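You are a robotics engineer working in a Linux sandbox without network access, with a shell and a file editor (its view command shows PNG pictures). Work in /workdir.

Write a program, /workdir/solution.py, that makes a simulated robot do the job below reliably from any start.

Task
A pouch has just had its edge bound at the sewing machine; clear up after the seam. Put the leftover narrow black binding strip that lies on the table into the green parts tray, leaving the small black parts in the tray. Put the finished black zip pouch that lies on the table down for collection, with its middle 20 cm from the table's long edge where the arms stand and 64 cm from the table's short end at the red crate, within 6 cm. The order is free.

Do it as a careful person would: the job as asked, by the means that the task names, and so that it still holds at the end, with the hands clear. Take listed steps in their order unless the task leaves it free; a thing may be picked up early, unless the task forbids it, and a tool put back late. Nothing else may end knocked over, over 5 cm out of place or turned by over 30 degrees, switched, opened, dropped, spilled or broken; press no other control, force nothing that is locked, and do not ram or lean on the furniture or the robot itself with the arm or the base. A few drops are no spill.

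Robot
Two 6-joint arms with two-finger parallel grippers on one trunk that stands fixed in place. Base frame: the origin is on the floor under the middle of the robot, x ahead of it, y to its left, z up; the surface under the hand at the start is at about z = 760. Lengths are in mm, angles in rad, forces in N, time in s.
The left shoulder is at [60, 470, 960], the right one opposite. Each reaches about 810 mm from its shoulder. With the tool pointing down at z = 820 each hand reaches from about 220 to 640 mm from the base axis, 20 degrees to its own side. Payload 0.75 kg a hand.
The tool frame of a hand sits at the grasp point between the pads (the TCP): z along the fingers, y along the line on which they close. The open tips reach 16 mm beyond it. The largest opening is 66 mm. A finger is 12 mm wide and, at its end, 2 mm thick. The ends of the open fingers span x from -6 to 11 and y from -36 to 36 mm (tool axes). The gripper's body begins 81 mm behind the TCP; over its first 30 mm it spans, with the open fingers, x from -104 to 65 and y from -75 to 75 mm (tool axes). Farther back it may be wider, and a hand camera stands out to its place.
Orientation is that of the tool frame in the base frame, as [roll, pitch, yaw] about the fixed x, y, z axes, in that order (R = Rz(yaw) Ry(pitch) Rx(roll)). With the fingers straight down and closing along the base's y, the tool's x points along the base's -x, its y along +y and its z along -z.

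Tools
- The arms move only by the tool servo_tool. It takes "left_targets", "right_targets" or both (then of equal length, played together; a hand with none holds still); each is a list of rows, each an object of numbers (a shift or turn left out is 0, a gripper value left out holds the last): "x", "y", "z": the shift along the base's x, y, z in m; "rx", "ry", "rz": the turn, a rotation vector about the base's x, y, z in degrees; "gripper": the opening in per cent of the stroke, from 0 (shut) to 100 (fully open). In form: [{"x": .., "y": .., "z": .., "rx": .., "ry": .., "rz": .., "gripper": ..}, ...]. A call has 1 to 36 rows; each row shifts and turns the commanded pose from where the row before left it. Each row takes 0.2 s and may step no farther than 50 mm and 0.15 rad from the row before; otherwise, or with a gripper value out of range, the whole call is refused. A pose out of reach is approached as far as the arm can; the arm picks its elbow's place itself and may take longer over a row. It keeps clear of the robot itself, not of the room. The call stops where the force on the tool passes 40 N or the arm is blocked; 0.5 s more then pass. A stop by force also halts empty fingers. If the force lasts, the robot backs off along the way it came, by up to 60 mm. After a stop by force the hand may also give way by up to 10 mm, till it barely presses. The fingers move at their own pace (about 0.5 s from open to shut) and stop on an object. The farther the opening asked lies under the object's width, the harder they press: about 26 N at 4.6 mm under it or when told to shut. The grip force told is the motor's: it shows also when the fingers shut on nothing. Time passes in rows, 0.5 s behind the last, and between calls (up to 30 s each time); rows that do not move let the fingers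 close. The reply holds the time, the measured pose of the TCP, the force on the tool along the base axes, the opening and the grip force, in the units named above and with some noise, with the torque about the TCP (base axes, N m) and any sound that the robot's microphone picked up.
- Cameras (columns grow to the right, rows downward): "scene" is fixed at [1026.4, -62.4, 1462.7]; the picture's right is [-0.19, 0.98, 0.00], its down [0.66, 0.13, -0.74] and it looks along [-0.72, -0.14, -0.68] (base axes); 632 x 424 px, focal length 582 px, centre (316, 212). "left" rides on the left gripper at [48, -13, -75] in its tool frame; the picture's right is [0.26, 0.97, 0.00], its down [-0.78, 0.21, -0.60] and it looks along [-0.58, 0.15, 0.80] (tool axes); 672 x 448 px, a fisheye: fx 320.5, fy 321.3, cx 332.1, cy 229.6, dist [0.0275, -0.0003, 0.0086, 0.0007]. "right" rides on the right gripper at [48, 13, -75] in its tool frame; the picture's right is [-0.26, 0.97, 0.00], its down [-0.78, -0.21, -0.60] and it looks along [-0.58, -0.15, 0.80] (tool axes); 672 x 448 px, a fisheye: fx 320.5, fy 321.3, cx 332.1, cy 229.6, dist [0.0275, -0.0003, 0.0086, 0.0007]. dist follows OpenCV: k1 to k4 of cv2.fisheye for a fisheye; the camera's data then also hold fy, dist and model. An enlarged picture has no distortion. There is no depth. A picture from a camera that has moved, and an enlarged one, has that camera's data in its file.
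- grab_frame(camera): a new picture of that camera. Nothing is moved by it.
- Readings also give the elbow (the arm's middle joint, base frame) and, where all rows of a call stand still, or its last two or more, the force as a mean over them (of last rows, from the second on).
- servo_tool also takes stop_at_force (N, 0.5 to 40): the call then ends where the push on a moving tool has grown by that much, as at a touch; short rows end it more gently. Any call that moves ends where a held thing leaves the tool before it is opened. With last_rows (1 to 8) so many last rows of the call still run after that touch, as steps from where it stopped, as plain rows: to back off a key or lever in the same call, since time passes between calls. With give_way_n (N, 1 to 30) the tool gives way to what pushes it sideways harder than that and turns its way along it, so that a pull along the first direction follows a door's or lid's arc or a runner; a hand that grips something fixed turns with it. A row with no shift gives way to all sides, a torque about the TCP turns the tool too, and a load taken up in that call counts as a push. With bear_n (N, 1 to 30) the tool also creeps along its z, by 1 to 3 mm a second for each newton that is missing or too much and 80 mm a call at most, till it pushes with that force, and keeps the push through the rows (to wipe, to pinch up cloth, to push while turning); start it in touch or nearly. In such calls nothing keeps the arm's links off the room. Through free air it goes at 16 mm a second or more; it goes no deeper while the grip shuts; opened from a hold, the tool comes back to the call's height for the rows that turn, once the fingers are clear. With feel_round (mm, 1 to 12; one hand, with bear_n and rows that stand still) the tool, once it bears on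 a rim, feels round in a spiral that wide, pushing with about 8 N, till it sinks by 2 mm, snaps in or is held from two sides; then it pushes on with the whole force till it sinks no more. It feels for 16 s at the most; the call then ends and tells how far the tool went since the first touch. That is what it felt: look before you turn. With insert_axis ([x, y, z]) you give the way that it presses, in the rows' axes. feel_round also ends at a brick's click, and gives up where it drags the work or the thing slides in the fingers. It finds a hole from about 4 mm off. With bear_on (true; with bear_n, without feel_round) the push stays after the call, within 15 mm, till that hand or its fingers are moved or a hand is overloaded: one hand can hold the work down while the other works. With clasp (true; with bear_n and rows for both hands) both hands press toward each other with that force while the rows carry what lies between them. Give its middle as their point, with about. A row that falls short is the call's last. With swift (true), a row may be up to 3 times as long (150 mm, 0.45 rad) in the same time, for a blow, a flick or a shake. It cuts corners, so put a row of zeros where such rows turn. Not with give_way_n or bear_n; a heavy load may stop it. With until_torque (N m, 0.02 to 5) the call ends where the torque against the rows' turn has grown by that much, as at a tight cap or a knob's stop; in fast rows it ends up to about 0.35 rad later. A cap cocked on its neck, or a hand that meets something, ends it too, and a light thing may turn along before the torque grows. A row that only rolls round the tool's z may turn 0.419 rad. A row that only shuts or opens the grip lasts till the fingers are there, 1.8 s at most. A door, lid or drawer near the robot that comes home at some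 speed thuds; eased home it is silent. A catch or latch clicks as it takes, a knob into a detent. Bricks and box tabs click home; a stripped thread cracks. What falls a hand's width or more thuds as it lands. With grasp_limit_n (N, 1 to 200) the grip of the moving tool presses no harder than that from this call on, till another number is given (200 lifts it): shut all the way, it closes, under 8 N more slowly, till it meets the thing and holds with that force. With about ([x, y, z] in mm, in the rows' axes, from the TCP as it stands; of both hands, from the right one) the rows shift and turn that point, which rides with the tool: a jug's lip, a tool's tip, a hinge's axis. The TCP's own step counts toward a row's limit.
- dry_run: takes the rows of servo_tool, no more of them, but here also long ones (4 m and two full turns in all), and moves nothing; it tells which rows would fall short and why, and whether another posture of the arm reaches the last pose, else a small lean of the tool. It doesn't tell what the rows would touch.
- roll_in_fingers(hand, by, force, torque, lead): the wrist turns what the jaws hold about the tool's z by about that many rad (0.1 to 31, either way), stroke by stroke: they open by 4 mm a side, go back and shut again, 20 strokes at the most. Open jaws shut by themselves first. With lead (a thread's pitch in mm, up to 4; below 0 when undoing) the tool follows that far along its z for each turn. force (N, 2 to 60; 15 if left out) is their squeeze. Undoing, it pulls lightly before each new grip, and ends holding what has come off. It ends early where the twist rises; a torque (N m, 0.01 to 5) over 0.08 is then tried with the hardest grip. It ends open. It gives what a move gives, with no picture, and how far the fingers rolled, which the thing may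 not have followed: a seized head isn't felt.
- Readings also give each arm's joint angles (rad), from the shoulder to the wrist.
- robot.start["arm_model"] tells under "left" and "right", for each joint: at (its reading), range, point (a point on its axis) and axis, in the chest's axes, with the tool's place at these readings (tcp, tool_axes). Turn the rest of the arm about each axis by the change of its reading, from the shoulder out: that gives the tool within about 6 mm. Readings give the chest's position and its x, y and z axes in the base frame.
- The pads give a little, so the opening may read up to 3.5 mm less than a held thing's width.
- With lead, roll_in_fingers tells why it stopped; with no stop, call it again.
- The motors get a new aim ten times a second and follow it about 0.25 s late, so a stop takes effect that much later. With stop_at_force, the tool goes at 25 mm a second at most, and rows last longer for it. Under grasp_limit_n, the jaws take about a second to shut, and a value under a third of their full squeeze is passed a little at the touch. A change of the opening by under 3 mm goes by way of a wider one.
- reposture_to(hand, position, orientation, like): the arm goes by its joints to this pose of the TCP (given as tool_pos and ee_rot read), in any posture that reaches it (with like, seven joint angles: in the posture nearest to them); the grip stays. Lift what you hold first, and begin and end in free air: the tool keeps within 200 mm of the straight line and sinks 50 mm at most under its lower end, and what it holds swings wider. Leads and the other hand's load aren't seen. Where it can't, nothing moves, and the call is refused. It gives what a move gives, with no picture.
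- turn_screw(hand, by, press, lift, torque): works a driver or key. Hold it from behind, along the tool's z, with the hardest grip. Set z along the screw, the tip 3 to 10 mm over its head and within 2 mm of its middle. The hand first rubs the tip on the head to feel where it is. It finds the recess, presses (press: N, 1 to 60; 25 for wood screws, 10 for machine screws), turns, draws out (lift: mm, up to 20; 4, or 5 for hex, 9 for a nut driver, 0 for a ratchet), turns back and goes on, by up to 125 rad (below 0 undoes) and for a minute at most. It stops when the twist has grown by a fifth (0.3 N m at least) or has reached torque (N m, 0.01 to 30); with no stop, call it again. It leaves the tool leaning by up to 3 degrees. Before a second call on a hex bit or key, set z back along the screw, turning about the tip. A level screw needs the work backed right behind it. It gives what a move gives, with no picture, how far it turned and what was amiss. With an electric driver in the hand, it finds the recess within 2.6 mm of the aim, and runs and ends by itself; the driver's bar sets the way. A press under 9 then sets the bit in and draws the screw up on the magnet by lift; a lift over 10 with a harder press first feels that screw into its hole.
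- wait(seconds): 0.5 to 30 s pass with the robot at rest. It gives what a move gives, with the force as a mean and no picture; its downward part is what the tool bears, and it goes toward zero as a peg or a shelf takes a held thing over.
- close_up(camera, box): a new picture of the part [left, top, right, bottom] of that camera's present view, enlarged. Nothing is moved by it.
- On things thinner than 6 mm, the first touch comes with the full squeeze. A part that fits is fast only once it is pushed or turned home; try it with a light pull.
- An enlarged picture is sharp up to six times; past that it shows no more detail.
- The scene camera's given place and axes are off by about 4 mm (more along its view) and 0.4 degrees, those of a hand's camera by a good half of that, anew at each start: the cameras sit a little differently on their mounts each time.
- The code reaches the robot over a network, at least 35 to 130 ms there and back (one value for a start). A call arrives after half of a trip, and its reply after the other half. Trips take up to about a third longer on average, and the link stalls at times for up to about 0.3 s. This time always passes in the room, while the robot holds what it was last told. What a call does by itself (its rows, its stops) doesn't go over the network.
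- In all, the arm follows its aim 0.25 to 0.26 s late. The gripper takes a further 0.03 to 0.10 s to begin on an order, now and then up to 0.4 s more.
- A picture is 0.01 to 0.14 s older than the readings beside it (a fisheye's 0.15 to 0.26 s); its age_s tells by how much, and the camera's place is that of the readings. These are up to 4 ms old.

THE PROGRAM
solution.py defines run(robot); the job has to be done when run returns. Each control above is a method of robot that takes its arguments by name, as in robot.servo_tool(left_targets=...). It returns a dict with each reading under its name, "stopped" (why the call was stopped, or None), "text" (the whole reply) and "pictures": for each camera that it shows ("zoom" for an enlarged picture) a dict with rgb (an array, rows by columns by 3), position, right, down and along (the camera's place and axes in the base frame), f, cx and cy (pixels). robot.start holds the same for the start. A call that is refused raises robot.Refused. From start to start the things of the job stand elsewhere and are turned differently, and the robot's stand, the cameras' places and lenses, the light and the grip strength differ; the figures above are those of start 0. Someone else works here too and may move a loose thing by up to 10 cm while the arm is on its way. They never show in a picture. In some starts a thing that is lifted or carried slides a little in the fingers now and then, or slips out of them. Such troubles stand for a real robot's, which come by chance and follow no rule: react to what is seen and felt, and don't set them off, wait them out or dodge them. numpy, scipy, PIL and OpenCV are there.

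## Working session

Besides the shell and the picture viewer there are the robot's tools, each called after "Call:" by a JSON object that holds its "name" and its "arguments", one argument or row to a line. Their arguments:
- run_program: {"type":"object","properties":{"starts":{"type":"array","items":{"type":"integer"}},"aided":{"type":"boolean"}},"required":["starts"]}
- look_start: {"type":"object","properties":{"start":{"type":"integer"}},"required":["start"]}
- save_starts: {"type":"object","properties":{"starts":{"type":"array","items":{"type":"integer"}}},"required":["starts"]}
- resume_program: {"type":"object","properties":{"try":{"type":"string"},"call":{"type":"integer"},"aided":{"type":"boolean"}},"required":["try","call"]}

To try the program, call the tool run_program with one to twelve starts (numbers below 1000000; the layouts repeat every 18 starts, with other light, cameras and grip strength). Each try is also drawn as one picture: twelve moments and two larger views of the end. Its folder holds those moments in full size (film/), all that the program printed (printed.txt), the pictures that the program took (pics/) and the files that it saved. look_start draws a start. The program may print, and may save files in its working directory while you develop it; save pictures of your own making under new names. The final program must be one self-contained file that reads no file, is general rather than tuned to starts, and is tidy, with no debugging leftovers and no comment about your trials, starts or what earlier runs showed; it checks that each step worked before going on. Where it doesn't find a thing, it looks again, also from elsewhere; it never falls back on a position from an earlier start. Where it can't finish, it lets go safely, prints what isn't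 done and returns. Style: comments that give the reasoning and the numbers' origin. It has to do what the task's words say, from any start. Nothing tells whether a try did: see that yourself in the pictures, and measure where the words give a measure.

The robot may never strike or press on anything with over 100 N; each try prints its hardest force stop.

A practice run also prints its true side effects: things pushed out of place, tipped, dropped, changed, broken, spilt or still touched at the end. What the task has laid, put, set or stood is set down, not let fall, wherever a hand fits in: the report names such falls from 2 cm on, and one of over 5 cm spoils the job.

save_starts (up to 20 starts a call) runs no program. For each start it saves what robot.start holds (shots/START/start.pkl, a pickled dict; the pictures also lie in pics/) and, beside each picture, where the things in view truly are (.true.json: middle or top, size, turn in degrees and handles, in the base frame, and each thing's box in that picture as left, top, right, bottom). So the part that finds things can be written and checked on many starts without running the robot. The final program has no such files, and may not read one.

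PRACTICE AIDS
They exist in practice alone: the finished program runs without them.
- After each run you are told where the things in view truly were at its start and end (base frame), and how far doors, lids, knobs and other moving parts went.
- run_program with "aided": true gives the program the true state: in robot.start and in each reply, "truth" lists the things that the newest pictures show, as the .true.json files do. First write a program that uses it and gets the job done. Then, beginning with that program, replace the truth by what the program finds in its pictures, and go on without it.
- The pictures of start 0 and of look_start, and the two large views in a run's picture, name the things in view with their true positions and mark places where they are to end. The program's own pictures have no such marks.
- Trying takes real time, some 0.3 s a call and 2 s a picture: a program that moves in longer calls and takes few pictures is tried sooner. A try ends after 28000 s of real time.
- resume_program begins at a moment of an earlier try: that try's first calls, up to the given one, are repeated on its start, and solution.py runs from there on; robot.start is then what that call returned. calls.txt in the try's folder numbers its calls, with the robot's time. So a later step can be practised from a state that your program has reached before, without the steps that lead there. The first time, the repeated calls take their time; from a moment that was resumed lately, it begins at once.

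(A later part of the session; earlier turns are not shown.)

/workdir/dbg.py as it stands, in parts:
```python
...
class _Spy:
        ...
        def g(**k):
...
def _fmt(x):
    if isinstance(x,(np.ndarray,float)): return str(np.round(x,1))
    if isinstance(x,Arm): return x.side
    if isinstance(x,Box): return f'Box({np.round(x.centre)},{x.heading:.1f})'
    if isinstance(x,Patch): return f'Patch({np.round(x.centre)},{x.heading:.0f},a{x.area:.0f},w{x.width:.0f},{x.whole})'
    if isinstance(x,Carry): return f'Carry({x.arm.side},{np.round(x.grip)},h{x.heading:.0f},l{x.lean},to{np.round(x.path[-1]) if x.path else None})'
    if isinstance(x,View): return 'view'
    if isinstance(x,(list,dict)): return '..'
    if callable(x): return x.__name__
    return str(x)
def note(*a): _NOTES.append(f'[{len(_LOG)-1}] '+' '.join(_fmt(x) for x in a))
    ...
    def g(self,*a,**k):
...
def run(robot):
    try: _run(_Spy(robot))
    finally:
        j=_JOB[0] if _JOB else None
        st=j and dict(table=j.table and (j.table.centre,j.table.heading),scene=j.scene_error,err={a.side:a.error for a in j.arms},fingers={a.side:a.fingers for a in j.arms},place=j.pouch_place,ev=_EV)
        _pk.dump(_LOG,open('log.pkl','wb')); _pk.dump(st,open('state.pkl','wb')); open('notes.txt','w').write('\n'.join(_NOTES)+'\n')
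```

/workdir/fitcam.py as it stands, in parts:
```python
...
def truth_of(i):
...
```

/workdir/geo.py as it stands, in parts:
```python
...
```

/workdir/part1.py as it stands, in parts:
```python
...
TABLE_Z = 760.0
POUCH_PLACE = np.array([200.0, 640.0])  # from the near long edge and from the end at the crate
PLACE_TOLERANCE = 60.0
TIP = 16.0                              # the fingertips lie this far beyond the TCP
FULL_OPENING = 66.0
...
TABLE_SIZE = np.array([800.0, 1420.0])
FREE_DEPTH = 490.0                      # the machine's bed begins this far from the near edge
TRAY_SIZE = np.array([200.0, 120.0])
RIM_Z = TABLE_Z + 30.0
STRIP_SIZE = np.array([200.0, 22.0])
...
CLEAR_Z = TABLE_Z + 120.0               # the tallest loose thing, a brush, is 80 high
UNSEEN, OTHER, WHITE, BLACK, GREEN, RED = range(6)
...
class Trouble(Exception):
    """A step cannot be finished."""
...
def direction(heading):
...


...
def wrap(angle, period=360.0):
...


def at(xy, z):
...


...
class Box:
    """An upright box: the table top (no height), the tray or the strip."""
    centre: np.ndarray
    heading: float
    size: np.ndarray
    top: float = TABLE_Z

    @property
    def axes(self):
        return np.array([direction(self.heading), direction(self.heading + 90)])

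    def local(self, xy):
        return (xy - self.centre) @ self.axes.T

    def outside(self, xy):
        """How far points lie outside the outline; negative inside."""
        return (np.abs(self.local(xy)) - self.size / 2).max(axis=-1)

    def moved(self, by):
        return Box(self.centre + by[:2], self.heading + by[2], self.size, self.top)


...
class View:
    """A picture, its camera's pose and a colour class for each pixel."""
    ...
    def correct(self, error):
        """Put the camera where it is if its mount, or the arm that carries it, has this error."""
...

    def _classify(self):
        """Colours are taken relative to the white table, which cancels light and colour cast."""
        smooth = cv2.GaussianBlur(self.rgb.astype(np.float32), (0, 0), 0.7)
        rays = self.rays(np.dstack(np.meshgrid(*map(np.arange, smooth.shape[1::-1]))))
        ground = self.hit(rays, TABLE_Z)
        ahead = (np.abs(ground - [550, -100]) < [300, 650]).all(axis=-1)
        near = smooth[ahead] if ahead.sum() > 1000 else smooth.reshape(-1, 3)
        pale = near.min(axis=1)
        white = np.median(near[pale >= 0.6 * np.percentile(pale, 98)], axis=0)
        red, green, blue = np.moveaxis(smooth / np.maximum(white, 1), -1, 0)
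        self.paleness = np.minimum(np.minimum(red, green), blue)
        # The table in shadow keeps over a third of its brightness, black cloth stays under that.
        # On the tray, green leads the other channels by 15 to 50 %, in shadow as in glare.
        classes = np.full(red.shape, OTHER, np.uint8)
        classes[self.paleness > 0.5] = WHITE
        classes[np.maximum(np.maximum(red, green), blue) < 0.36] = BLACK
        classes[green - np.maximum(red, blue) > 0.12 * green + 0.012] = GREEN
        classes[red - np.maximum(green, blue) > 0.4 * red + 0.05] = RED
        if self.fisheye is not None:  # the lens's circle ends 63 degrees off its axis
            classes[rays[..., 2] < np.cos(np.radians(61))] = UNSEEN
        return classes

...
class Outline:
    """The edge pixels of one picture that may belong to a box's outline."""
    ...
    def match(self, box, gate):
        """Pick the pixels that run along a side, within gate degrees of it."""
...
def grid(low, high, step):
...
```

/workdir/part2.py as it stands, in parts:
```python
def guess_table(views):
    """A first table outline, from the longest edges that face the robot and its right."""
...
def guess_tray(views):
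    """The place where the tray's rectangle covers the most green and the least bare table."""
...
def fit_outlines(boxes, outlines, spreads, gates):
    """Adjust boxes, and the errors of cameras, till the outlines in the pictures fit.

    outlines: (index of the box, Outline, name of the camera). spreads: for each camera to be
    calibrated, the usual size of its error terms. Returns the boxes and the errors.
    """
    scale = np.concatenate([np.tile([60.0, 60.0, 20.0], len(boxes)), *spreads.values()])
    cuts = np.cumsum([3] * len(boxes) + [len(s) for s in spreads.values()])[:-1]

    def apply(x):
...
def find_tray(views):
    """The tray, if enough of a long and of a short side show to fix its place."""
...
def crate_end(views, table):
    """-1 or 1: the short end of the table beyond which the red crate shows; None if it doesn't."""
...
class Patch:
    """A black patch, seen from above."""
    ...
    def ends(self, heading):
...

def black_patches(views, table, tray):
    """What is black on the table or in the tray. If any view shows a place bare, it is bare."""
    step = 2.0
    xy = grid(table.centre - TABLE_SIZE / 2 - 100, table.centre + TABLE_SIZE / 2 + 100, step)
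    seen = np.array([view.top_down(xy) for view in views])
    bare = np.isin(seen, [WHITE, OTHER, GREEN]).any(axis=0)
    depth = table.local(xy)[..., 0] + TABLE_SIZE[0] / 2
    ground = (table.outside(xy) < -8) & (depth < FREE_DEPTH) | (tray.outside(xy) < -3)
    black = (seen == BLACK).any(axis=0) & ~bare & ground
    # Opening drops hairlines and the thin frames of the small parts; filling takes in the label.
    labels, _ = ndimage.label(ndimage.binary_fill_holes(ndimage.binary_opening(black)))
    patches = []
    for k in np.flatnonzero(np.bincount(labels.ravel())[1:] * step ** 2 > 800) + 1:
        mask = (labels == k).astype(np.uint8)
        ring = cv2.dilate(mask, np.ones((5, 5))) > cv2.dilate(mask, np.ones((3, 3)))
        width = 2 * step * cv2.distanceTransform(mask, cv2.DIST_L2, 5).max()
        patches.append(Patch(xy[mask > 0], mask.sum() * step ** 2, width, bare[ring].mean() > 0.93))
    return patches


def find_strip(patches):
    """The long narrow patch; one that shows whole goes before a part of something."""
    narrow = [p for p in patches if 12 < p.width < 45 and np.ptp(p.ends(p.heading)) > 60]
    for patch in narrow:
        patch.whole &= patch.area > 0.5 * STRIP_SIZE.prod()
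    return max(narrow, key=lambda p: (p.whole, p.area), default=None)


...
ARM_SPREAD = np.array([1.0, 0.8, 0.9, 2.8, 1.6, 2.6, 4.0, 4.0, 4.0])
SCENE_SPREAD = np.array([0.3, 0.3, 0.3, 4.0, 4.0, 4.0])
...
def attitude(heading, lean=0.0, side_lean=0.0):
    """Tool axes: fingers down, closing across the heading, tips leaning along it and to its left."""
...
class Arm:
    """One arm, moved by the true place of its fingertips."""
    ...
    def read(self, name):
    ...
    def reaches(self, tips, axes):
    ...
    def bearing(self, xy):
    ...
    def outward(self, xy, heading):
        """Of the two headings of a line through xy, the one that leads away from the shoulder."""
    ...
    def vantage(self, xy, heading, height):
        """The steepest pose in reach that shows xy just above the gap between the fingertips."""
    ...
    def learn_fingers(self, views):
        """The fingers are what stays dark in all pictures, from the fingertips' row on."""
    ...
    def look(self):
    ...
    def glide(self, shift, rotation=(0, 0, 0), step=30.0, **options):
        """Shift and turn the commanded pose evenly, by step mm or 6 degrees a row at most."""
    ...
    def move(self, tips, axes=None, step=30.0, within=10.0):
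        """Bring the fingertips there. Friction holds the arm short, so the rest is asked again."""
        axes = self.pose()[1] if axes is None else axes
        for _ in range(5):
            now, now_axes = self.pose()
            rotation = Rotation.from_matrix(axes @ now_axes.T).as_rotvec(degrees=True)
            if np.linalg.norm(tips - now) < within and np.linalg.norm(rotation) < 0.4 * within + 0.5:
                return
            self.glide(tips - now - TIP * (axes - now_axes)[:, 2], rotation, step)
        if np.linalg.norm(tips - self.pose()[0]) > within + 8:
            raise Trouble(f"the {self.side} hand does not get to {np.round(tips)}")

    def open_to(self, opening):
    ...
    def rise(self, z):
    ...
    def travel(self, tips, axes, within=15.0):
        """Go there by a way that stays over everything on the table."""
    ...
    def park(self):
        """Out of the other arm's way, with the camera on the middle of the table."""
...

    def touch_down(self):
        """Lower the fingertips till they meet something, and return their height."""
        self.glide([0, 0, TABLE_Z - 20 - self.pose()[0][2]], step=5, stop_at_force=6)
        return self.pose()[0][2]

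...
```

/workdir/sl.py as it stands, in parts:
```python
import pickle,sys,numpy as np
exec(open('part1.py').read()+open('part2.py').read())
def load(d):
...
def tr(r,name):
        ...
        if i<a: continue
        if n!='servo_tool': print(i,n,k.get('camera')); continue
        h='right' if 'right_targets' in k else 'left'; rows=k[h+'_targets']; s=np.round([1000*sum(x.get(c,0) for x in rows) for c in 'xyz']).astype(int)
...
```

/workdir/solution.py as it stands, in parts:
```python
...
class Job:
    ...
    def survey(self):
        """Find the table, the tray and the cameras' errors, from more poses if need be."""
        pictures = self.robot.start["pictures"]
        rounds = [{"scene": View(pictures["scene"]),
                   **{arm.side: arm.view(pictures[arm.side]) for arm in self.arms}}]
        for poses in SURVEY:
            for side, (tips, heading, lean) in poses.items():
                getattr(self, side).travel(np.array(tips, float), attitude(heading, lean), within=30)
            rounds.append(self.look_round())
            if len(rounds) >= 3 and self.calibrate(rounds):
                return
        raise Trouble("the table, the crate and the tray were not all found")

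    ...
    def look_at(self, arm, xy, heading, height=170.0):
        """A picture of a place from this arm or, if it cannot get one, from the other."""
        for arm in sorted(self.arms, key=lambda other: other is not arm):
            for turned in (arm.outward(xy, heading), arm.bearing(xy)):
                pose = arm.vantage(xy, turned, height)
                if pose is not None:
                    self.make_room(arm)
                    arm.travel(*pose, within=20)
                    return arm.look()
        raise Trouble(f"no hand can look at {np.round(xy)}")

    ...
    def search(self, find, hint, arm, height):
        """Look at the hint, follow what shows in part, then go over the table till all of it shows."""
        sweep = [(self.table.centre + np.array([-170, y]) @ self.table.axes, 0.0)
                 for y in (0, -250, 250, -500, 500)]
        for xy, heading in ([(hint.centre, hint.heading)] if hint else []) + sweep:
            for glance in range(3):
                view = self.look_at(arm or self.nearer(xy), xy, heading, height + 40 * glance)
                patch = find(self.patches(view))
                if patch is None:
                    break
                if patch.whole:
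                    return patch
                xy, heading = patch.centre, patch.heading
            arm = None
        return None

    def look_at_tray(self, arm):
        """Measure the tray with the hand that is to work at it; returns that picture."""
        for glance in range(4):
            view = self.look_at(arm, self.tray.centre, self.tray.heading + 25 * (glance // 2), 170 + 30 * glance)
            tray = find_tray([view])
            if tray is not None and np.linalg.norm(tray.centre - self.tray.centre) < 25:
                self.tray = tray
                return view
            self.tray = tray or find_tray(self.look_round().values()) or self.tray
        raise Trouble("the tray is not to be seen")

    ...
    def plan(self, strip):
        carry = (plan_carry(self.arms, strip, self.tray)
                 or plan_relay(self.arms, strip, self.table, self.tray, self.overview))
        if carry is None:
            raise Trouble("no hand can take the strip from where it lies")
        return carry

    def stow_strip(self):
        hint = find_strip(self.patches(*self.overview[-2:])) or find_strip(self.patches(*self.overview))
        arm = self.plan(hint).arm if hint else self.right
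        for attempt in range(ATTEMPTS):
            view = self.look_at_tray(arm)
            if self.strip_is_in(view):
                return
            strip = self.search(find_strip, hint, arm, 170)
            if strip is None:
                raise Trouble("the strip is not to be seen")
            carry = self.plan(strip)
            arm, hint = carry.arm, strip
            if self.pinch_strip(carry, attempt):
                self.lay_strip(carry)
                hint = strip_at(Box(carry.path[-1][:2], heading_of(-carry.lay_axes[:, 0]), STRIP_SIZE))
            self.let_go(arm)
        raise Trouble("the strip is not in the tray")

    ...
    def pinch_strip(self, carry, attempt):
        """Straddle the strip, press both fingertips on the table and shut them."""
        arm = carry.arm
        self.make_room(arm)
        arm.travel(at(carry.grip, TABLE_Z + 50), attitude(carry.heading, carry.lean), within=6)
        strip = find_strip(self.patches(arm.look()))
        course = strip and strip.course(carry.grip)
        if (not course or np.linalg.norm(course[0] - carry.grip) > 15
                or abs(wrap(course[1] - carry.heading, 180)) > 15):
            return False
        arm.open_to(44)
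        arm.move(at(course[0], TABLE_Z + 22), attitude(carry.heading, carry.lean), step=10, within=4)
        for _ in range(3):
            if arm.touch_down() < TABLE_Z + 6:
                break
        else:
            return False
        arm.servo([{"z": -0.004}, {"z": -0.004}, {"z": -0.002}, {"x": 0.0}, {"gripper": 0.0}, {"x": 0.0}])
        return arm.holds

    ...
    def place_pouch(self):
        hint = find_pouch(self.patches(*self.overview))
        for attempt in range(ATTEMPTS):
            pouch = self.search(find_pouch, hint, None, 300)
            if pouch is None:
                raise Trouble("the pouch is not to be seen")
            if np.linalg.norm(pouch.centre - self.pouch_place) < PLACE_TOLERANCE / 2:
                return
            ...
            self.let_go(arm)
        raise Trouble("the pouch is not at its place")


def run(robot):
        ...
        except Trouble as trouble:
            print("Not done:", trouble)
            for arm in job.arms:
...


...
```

```bash
cd /workdir && python - <<'EOF'
s=open('part1.py').read()
s=s.replace('''FREE_DEPTH = 490.0                      # the machine's bed begins this far from the near edge
''','''# The machine's bed begins 490 from the near edge, its thread stand 1100 from the crate's end.
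FREE_SIZE = np.array([490.0, 1100.0])
''')
s=s.replace('''    def moved(self, by):''','''    def points(self, step):
        return self.centre + grid(-self.size / 2, self.size / 2 + 1, step).reshape(-1, 2) @ self.axes

    def moved(self, by):''')
open('part1.py','w').write(s)

s=open('part2.py').read()
a=s.index('def black_patches('); b=s.index('def find_strip(')
s=s[:a]+'''def black_patches(views, free, tray, z=TABLE_Z):
    """What is black on the free part of the table or in the tray, taken to lie at the height z."""
    step = 2.0
    xy = grid(free.centre - free.size / 2 - 100, free.centre + free.size / 2 + 100, step)
    seen = np.array([view.top_down(xy, z) for view in views])
    # What any view shows bare is bare: that removes the black arms from joint views.
    bare = np.isin(seen, [WHITE, OTHER, GREEN]).any(axis=0)
    in_tray = tray.outside(xy) < -3
    on_table = np.any([free.outside(view.ground(xy, z)) < -8 for view in views], axis=0)
    # Opening drops hairlines and the thin frames of the small parts; filling takes in the label.
    black = ndimage.binary_opening((seen == BLACK).any(axis=0) & ~bare & (on_table | in_tray))
    labels, _ = ndimage.label(black | ndimage.binary_fill_holes(black) & ~in_tray)
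    patches = []
    for k in np.flatnonzero(np.bincount(labels.ravel())[1:] * step ** 2 > 800) + 1:
        mask = (labels == k).astype(np.uint8)
        ring = cv2.dilate(mask, np.ones((5, 5))) > cv2.dilate(mask, np.ones((3, 3)))
        width = 2 * step * cv2.distanceTransform(mask, cv2.DIST_L2, 5).max()
        patches.append(Patch(xy[mask > 0], mask.sum() * step ** 2, width, bare[ring].mean() > 0.93))
    return patches


def over_rim(view, tray):
    """Whether something black runs from inside the tray to more than 6 mm beyond its rim."""
    xy = grid(tray.centre - 130, tray.centre + 130, 1.0)
    outside = tray.outside(xy)
    black = ndimage.binary_opening(view.top_down(xy, RIM_Z) == BLACK, iterations=2)
    labels, count = ndimage.label(black & (np.abs(outside) < 8))
    return any(outside[labels == k].min() < -6 and outside[labels == k].max() > 6
               for k in range(1, count + 1))


'''+s[b:]
s=s.replace('''            self.glide(tips - now - TIP * (axes - now_axes)[:, 2], rotation, step)
''','''            stopped = self.glide(tips - now - TIP * (axes - now_axes)[:, 2], rotation, step)
            if stopped:
                raise Trouble(f"the {self.side} hand was {stopped}")
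''')
a=s.index('    def touch_down(self):'); b=s.index('    @property\n    def holds')
s=s[:a]+'''    def press_down(self, highest):
        """Lower the hand till its fingertips stop following; False if that is above highest.

        The arm yields about 1 mm for each newton, so this presses lightly, and unlike the force
        reading it is not misled by friction. Up to 25 mm of a command may go to reversing that.
        """
        unfollowed = 0.0
        for _ in range(20):
            before = self.pose()[0][2]
            step = np.clip(before - highest, 7, 20)
            stopped = self.glide([0, 0, -step], step=4)
            height = self.pose()[0][2]
            unfollowed += step - (before - height)
            if stopped or before - height < 2 and (height < highest or unfollowed > 30):
                break
        return height < highest

'''+s[b:]
open('part2.py','w').write(s)

s=open('part1.py').read()
s=s.replace('''    def _classify(self):''','''    def ground(self, xy, z):
        """The places on the table's level that lie behind points at the height z."""
        return xy + (xy - self.position[:2]) * (z - TABLE_Z) / (self.position[2] - z)

    def _classify(self):''')
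open('part1.py','w').write(s)
EOF
cat > part3.py <<'EOF'


# ---------------------------------------------------------------------------------------------
# Plans
# ---------------------------------------------------------------------------------------------

STRADDLE = 40.0
TWIST = 11.0
LEANS = range(0, 46, 5)


@dataclass
class Grip:
    """A pinch across the strip, shift mm ahead of its middle."""
    arm: Arm
    point: np.ndarray
    heading: float
    shift: float = 0.0
    in_tray: bool = False

    def least_lean(self):
        return next((lean for lean in LEANS if self.arm.reaches(
            at(self.point, TABLE_Z), attitude(self.heading, lean))), np.inf)


@dataclass
class Carry:
    """A grip, and how the hand then lays the strip along a place: the tray or bare table."""
    grip: Grip
    place: Box
    lean: float
    side_lean: float

    @property
    def heading(self):
        return self.grip.arm.outward(self.place.centre, self.place.heading)

    @property
    def axes(self):
        return attitude(self.heading - TWIST, self.lean, self.side_lean)

    @property
    def cost(self):
        return self.lean + abs(self.side_lean)

    def path(self):
        shift, frame = self.grip.shift, Box(self.place.centre, self.heading, 0)
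        hang = min(45 + 1.4 * abs(shift), 90)
        last = TABLE_Z + (17 if self.place.top > TABLE_Z else 9) + 0.3 * abs(self.side_lean)
        stages = ((0, RIM_Z + hang + 35), (0, RIM_Z + hang + 5), (0.6, RIM_Z + 25), (1, last))
        return [at(frame.centre + np.array([5 + part * shift, -8]) @ frame.axes, z) for part, z in stages]


def grips_on(strip, arms, tray):
    """Where the fingers can straddle the strip without a wall of the tray between or under them."""
    for arm, shift in itertools.product(arms, (0, -25, 25, -50, 50, -70, 70)):
        along = arm.outward(strip.centre, strip.heading)
        ahead = strip.points @ direction(along) - strip.ends(along).mean()
        section = strip.points[np.abs(ahead - shift) < 4]
        course = strip.course(section.mean(axis=0)) if len(section) else None
        if course is None:
            continue
        point, heading = course[0], along + wrap(course[1] - along, 180)
        clearance = tray.outside(Box(point, heading, np.array([24, STRADDLE + 8])).points(4.0))
        if clearance.min() > 4 or clearance.max() < -7:
            yield Grip(arm, point, heading, shift, clearance.max() < 0)


def plan_carry(grip, place, most_lean):
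    """The most upright way to lay the strip there, with the same lean as it is taken with."""
    least = grip.least_lean()
    options = [Carry(grip, place, lean, side_lean) for lean in LEANS if least <= lean <= most_lean
               for side_lean in (0, 8, -8, 16, -16)]
    return next((carry for carry in sorted(options, key=lambda carry: carry.cost)
                 if all(grip.arm.reaches(tips, carry.axes) for tips in carry.path()[::3])), None)


def plan_into_tray(grips, tray):
    carries = [plan_carry(grip, tray, 25) for grip in grips if grip.shift == 0 and not grip.in_tray]
    return min(filter(None, carries), key=lambda carry: carry.cost, default=None)


def plan_relay(grips, arms, tray, is_free):
    """A carry to bare table from where the strip can go on into the tray."""
    places = [Box(xy, heading, STRIP_SIZE + 60) for heading in range(-60, 61, 20)
              for xy in grid([360, -200], [541, 201], 30.0).reshape(-1, 2)]
    onward = [(plan_into_tray([Grip(arm, place.centre, arm.outward(place.centre, place.heading))
                               for arm in arms], tray), place) for place in places if is_free(place)]
    onward = sorted((pair for pair in onward if pair[0]), key=lambda pair: pair[0].cost)
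    for most_lean, grip in itertools.product((25, 45), sorted(grips, key=lambda g: (g.in_tray, abs(g.shift)))):
        for _, place in onward if grip.least_lean() <= most_lean else []:
            carry = plan_carry(grip, place, most_lean)
            if carry:
                return carry
    return None


# ---------------------------------------------------------------------------------------------
# The job
# ---------------------------------------------------------------------------------------------

ATTEMPTS = 8

# Fingertips, heading and lean for the survey. Between them the poses show the table's near edge,
# both its ends and the tray to each hand, in postures different enough to tell its errors apart.
SURVEY = [{"right": ([330, -480, 990], -20, -10), "left": ([380, 100, 990], -60, 10)},
          {"left": ([280, 250, 1030], 0, -10), "right": ([330, -200, 1030], 30, 0)},
          {"left": ([330, 480, 1020], 40, 0), "right": ([380, -100, 990], 60, 10)},
          {"right": ([330, -560, 1020], -50, 0), "left": ([330, 200, 1030], -30, 0)}]


class Job:
    def __init__(self, robot):
        self.robot = robot
        readings = dict(robot.start)
        self.right, self.left = (Arm(robot, side, readings) for side in ("right", "left"))
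        self.arms = [self.right, self.left]
        self.scene_error = np.zeros(len(SCENE_SPREAD))
        self.free = self.tray = self.pouch_place = None
        self.overview = []

    # ----- Looking -----

    def look_round(self):
        scene = View(self.robot.grab_frame(camera="scene")["pictures"]["scene"])
        scene.correct(self.scene_error)
        return {"scene": scene, **{arm.side: arm.look() for arm in self.arms}}

    def survey(self):
        """Find the table, the tray and the cameras' errors, from more poses if need be."""
        pictures = self.robot.start["pictures"]
        rounds = [{"scene": View(pictures["scene"]),
                   **{arm.side: arm.view(pictures[arm.side]) for arm in self.arms}}]
        for poses in SURVEY:
            for side, (tips, heading, lean) in poses.items():
                getattr(self, side).travel(np.array(tips, float), attitude(heading, lean), within=30)
            rounds.append(self.look_round())
            if len(rounds) >= 3 and self.calibrate(rounds):
                return
        raise Trouble("the table, the crate and the tray were not all found")

    def calibrate(self, rounds):
        for arm in self.arms:
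            arm.learn_fingers([views[arm.side] for views in rounds])
        every = [view for views in rounds for view in views.values()]
        boxes, outlines = [guess_table(every)], []
        if boxes[0] is None:
            return False
        for views in rounds:
            outlines += [(0, Outline(view, True), name) for name, view in views.items()]
            tray = guess_tray(views.values())  # anew for each round: someone may move it
            if tray is not None:
                outlines += [(len(boxes), Outline(view, False), name) for name, view in views.items()]
                boxes.append(tray)
        spreads = {"scene": SCENE_SPREAD, "right": ARM_SPREAD, "left": ARM_SPREAD}
        boxes, errors = fit_outlines(boxes, outlines, spreads, gates=(8, 5, 3, 1.5, 1))
        table, end = boxes[0], crate_end(every, boxes[0])
        support = sum(outline.support() for k, outline, _ in outlines if k == 0)
        if end is None or len(boxes) == 1 or min(support[2], support[2 - end]) < 20:
            return False
        inward = np.array([[1], [-end]]) * table.axes
        corner = table.centre - TABLE_SIZE / 2 @ inward
        self.free = Box(corner + FREE_SIZE / 2 @ inward, table.heading, FREE_SIZE)
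        self.pouch_place = corner + POUCH_PLACE @ inward
        self.tray, self.overview, self.scene_error = boxes[-1], every, errors["scene"]
        for arm in self.arms:
            arm.error = errors[arm.side]
        return True

    def make_room(self, arm):
        for other in self.arms:
            if other is not arm:
                other.park()

    def nearer(self, xy):
        return min(self.arms, key=lambda arm: np.linalg.norm(xy - arm.shoulder[:2]))

    def look_at(self, arm, xy, heading, height):
        """A picture of a place from this arm or, if it cannot get one, from the other."""
        for arm in sorted(self.arms, key=lambda other: other is not arm):
            for turned in (arm.outward(xy, heading), arm.bearing(xy)):
                pose = arm.vantage(xy, turned, height)
                if pose is not None:
                    self.make_room(arm)
                    arm.travel(*pose, within=20)
                    return arm.look()
        raise Trouble(f"no hand can look at {np.round(xy)}")

    def patches(self, *views, z=TABLE_Z):
        return black_patches(views, self.free, self.tray, z)

    def glimpse(self, find):
        """Where the survey shows a thing: whole in a hand's picture, or in all pictures together."""
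        for view in self.overview[::-1]:
            patch = find(self.patches(view)) if view.fisheye else None
            if patch and patch.whole:
                return patch
        return find(self.patches(*self.overview))

    def search(self, find, hint, arm, height):
        """Look at the hint, follow what shows in part, then go over the table till all of it shows."""
        sweep = [(self.free.centre + np.array([0, y]) @ self.free.axes, self.free.heading)
                 for y in (150, -100, 350, -350)]
        for xy, heading in ([(hint.centre, hint.heading)] if hint else []) + sweep:
            for glance in range(3):
                view = self.look_at(arm or self.nearer(xy), xy, heading, height + 40 * glance)
                patch = find(self.patches(view))
                if patch is None:
                    break
                if patch.whole:
                    return patch
                xy, heading = patch.centre, patch.heading
            arm = None
        return None

    def look_at_tray(self, arm):
        """Measure the tray with the hand that is to work at it; returns that picture."""
        for glance in range(4):
            view = self.look_at(arm, self.tray.centre, self.tray.heading + 25 * (glance // 2), 190 + 20 * glance)
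            tray = find_tray([view])
            if tray is not None and np.linalg.norm(tray.centre - self.tray.centre) < 25:
                self.tray = tray
                return view
            self.tray = tray or find_tray(self.look_round().values()) or self.tray
        raise Trouble("the tray is not to be seen")

    # ----- The strip -----

    def plan(self, strip):
        grips = list(grips_on(strip, self.arms, self.tray))

        def is_free(place):
            points = place.points(20.0)
            if self.free.outside(points).max() > 0 or self.tray.outside(points).min() < 0:
                return False
            bare = np.any([view.top_down(points) == WHITE for view in self.overview], axis=0)
            own = np.linalg.norm(points[:, None] - strip.points[::10], axis=-1).min(axis=1) < 20
            return (bare | own).all()

        carry = plan_into_tray(grips, self.tray) or plan_relay(grips, self.arms, self.tray, is_free)
        if carry is None:
            raise Trouble("no hand can take the strip from where it lies")
        return carry

    def stow_strip(self):
        hint = self.glimpse(find_strip)
        arm = self.plan(hint).grip.arm if hint and hint.whole else self.right
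        for attempt in range(ATTEMPTS):
            view = self.look_at_tray(arm)
            if self.strip_is_in(view):
                return
            strip = self.search(find_strip, hint, arm, 170)
            if strip is None:
                raise Trouble("the strip is not to be seen")
            carry = self.plan(strip)
            arm, hint = carry.grip.arm, strip
            if self.pinch_strip(carry):
                self.lay_strip(carry)
                hint = carry.place
            self.let_go(arm)
            if hint is carry.place and carry.place.top == TABLE_Z:
                arm = self.plan(Patch(Box(hint.centre, hint.heading, STRIP_SIZE).points(2.0), 0, 0, True)).grip.arm
        raise Trouble("the strip is not in the tray")

    def strip_is_in(self, view):
        strip = find_strip(self.patches(view, z=RIM_Z))
        note('over_rim', over_rim(view, self.tray), strip, strip and self.tray.outside(strip.points).max())
        return strip is not None and (self.tray.outside(strip.points) < 0).mean() > 0.5

    def pinch_strip(self, carry):
        """Straddle the strip, press both fingertips on the table and shut them."""
        grip, arm = carry.grip, carry.grip.arm
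        axes = attitude(grip.heading, carry.lean)
        self.make_room(arm)
        arm.travel(at(grip.point, TABLE_Z + 55), axes, within=6)
        courses = [patch.course(grip.point) for patch in self.patches(arm.look()) if patch.width < 45]
        point = next((point for point, heading in filter(None, courses)
                      if np.linalg.norm(point - grip.point) < 15 and abs(wrap(heading - grip.heading, 180)) < 20), None)
        if point is None:
            return False
        arm.open_to(STRADDLE)
        arm.move(at(point, TABLE_Z + 25), axes, step=10, within=5)
        if not arm.press_down(TABLE_Z + 13):
            return False
        # The touch tells the hand's height better than the pictures did; a leaning tip stands on its edge.
        arm.error[-1] += arm.pose()[0][2] - TABLE_Z - 6 * np.sin(np.radians(carry.lean))
        arm.open_to(0)
        return arm.holds

    def lay_strip(self, carry):
        arm = carry.grip.arm
        arm.rise(carry.path()[0][2])
        if not arm.holds:
            return
        arm.move(carry.path()[0], carry.axes, step=20, within=10)
        if carry.place is self.tray:
            tray = find_tray(self.look_round().values())
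            note('tray again', tray)
            if tray is not None and (np.linalg.norm(tray.centre - self.tray.centre) > 15
                                     or abs(wrap(tray.heading - self.tray.heading, 180)) > 8):
                self.tray = carry.place = tray
        for tips in carry.path()[1:]:
            if not arm.holds:
                return
            arm.move(tips, carry.axes, step=10, within=4.5)

    def let_go(self, arm):
        if arm.read("opening") < 30:
            arm.open_to(32)
        arm.rise(CLEAR_Z)
        arm.open_to(FULL_OPENING)

    # ----- The pouch -----

    def place_pouch(self):
        hint = self.glimpse(find_pouch)
        for attempt in range(ATTEMPTS):
            pouch = self.search(find_pouch, hint, None, 300)
            if pouch is None:
                raise Trouble("the pouch is not to be seen")
            if np.linalg.norm(pouch.centre - self.pouch_place) < PLACE_TOLERANCE / 2:
                return
            arm, hint = self.nearer(pouch.centre), pouch
            self.make_room(arm)
            lean = next(lean for lean in range(0, 45, 5) if all(
                arm.reaches(at(xy, z), attitude(0, lean)) for xy in (pouch.centre, self.pouch_place) for z in (TABLE_Z, CLEAR_Z)))
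            axes = attitude(0, lean)
            arm.travel(at(pouch.centre, TABLE_Z + 55), axes, within=6)
            if arm.press_down(TABLE_Z + 15):
                arm.open_to(0)
            if arm.holds:
                arm.rise(CLEAR_Z)
                arm.move(at(self.pouch_place, TABLE_Z + 105), step=15, within=8)
                arm.move(at(self.pouch_place, TABLE_Z + 18), step=10, within=5)
                hint = Box(self.pouch_place, 0.0, 0)
            arm.open_to(FULL_OPENING)
            self.let_go(arm)
        raise Trouble("the pouch is not at its place")


def run(robot):
    job = Job(robot)
    job.survey()
    for step in (job.stow_strip, job.place_pouch)[:1]:
        try:
            step()
        except Trouble as trouble:
            print("Not done:", trouble)
            for arm in job.arms:
                job.let_go(arm)
    for arm in job.arms:
        arm.park()
EOF
python - <<'EOF'
s=open('/workdir/dbg.py').read()
s=s.replace("""f'Carry({x.arm.side},{np.round(x.grip)},h{x.heading:.0f},l{x.lean},to{np.round(x.path[-1]) if x.path else None})'""","""f'Carry({x.grip.arm.side},{np.round(x.grip.point)},s{x.grip.shift},{"T" if x.grip.in_tray else ""}h{x.grip.heading:.0f},l{x.lean},{x.side_lean},to {"tray" if x.place.top>761 else "table"}{np.round(x.place.centre)}h{x.heading:.0f})'""")
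s=s.replace("table=j.table and (j.table.centre,j.table.heading)","free=j.free and (j.free.centre,j.free.heading)")
open('/workdir/dbg.py','w').write(s)
EOF
cat > t_plan.py <<'EOF'
import pickle,time
exec(open('part1.py').read()+open('part2.py').read()+open('part3.py').read()+open('dbg.py').read())
from fitcam import truth_of
class R: pass
class V:
    def top_down(s,p): return np.where(p[:,1]>s.y,WHITE,BLACK)
for i in range(18):
    rb=R(); rb.start=pickle.load(open(f'shots/{i}/start.pkl','rb')); T=truth_of(i); j=Job(rb)
    s=np.array(T['binding strip at the needle']['centre'][:2]); t=T['green parts tray']; j.tray=Box(np.array(t['centre'][:2]),t['yaw'],TRAY_SIZE,RIM_Z)
    j.free=Box(s+[-3,-171],0,FREE_SIZE); strip=Patch(Box(s,-3,STRIP_SIZE).points(2.),0,0,True); t0=time.time(); v=V(); v.y=s[1]-225; j.overview=[v]
    c=j.plan(strip); o=_fmt(c)
    if c.place is not j.tray: o+=' '+_fmt(j.plan(Patch(Box(c.place.centre,c.place.heading,STRIP_SIZE).points(2.),0,0,True)))
    print(i,o,round(time.time()-t0,2))
EOF
python t_plan.py
```

```text
0 Carry(right,[ 498. -119.],s0,h-3,l15,16,to tray[451.  47.]h8) 0.07
1 Carry(right,[498. -69.],s0,h-3,l10,16,to tray[397.  68.]h22) 0.06
2 Carry(right,[498. -19.],s0,h-3,l25,0,to table[360. -20.]h120) Carry(left,[360. -20.],s0,h-60,l0,0,to tray[515. 164.]h-14) 2.78
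3 Carry(right,[ 549. -119.],s0,h-3,l10,8,to tray[393.  13.]h-20) 0.03
4 Carry(right,[498. -19.],s0,h-3,l25,0,to table[360. -20.]h120) Carry(left,[360. -20.],s0,h-60,l0,0,to tray[497. 141.]h-97) 2.24
5 Carry(right,[ 549. -119.],s0,h-3,l10,16,to tray[475.  11.]h-16) 0.05
6 Carry(right,[498. -19.],s0,h-3,l25,0,to table[360. -20.]h120) Carry(left,[360. -20.],s0,h-60,l0,0,to tray[474. 137.]h-119) 2.54
7 Carry(right,[549. -69.],s0,h-3,l25,0,to table[420. -80.]h120) Carry(left,[420. -80.],s0,h-60,l25,16,to tray[502.  83.]h-128) 1.64
8 Carry(right,[ 549. -119.],s0,h-3,l15,0,to tray[408.  27.]h33) 0.03
9 Carry(right,[ 498. -119.],s0,h-3,l0,0,to table[390. -20.]h0) Carry(left,[390. -20.],s0,h0,l10,0,to tray[412. 116.]h11) 3.64
10 Carry(right,[ 498. -119.],s0,h-3,l25,-8,to tray[432.  68.]h74) 0.03
11 Carry(right,[498. -19.],s0,h-3,l25,0,to table[390.  10.]h0) Carry(left,[390.  10.],s0,h0,l0,0,to tray[429. 117.]h-4) 2.03
12 Carry(right,[ 498. -119.],s0,h-3,l0,0,to table[ 360. -110.]h120) Carry(left,[ 360. -110.],s0,h-60,l25,0,to tray[507.  40.]h10) 2.32
13 Carry(right,[ 549. -119.],s0,h-3,l10,16,to tray[381.  73.]h-2) 0.04
14 Carry(right,[498. -69.],s0,h-3,l10,0,to table[390. -20.]h-20) Carry(left,[390. -20.],s0,h-20,l5,0,to tray[428.  86.]h-12) 2.34
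15 Carry(right,[498. -69.],s0,h-3,l10,0,to table[360. -20.]h120) Carry(left,[360. -20.],s0,h-60,l0,0,to tray[464. 157.]h-26) 3.65
16 Carry(right,[498. -19.],s0,h-3,l25,0,to table[360. -20.]h120) Carry(left,[360. -20.],s0,h-60,l5,0,to tray[519. 132.]h-83) 2.39
17 Carry(right,[498. -19.],s0,h-3,l25,0,to table[360. -20.]h120) Carry(left,[360. -20.],s0,h-60,l0,0,to tray[457. 194.]h-17) 3.06
```

```bash
cd /workdir && cat part1.py part2.py part3.py dbg.py > solution.py && cat > summ.py <<'EOF'
import sys,glob,re
from sl import *
def loc(T,p):
    b=Box(np.array(T['centre'][:2]),T['yaw'],TRAY_SIZE); return b
for d in sorted(glob.glob(f'runs/{sys.argv[1]}_start*'),key=lambda d:int(d.split('start')[1])):
    L,S,rd,arms=load(d); N=open(d+'/notes.txt').read().split('\n'); out=d.split('start')[1]+f' L{int(d.split("start")[1])%18}:'
    last={}
    def T(i,name):
        for n,k,r in L[i::-1]:
            t=tr(r,name)
            if t: return t
    def state(i):
        t,s=T(i,'green parts'),T(i,'binding'); b=Box(np.array(t['centre'][:2]),t['yaw'],TRAY_SIZE); return b,s
    for ln in N:
        m=re.match(r'\[(\d+)\] (\w+) (.*)',ln)
        if not m: continue
        i,name,rest=int(m[1]),m[2],m[3]
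        if 'RAISED' in rest: out+=f'\n   {name} {rest[rest.index("RAISED"):][:110]}'
        if name=='pinch_strip':
            h='right' if '(right' in rest else 'left'; rd.clear()
            for n,k,r in L[:i+1]: rd.update(r)
            out+=f'\n  [{i}] {h[0]} '+re.search(r'\],(s.*?)\[',rest)[1]+f" open {rd[h+'_opening']}"
            hd=float(re.search(r'h(-?\d+)\) from',rest)[1])
        if name=='lay_strip' and 'to tray' in rest and T(i,'binding'):
            a=int(re.search(r'from (\d+)',rest)[1]); rd.clear(); done=False
            for j,(n,k,r) in enumerate(L[:i+1]):
                rd.update(r)
                if j>a+2 and n=='servo_tool':
                    b,s=state(j); b.heading=hd+wrap(b.heading-hd,180); p,_=arms[h].pose()
                    if p[2]<848 and not done and b.outside(p[:2])<0:
                        done=True; e=sorted([np.append(b.local(x[:2]),x[2]-p[2]) for x in ends(s)],key=lambda x:x[0]); out+=f' hang {e[0].round().astype(int)} {e[1].round().astype(int)}'
            b,s=state(min(i+6,len(L)-1)); b.heading=hd+wrap(b.heading-hd,180); e=sorted([np.append(b.local(x[:2]),x[2]) for x in ends(s)],key=lambda x:x[0])
            out+=f" end {e[0].round().astype(int)} {e[1].round().astype(int)} top {s['top_z']:.0f} o{rd[h+'_opening']}"
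        if name=='over_rim' and 'None' not in rest: out+=' '+rest.split()[0]+' '+rest.split()[-1]
    print(out)
EOF
```

```text
(no output)
```

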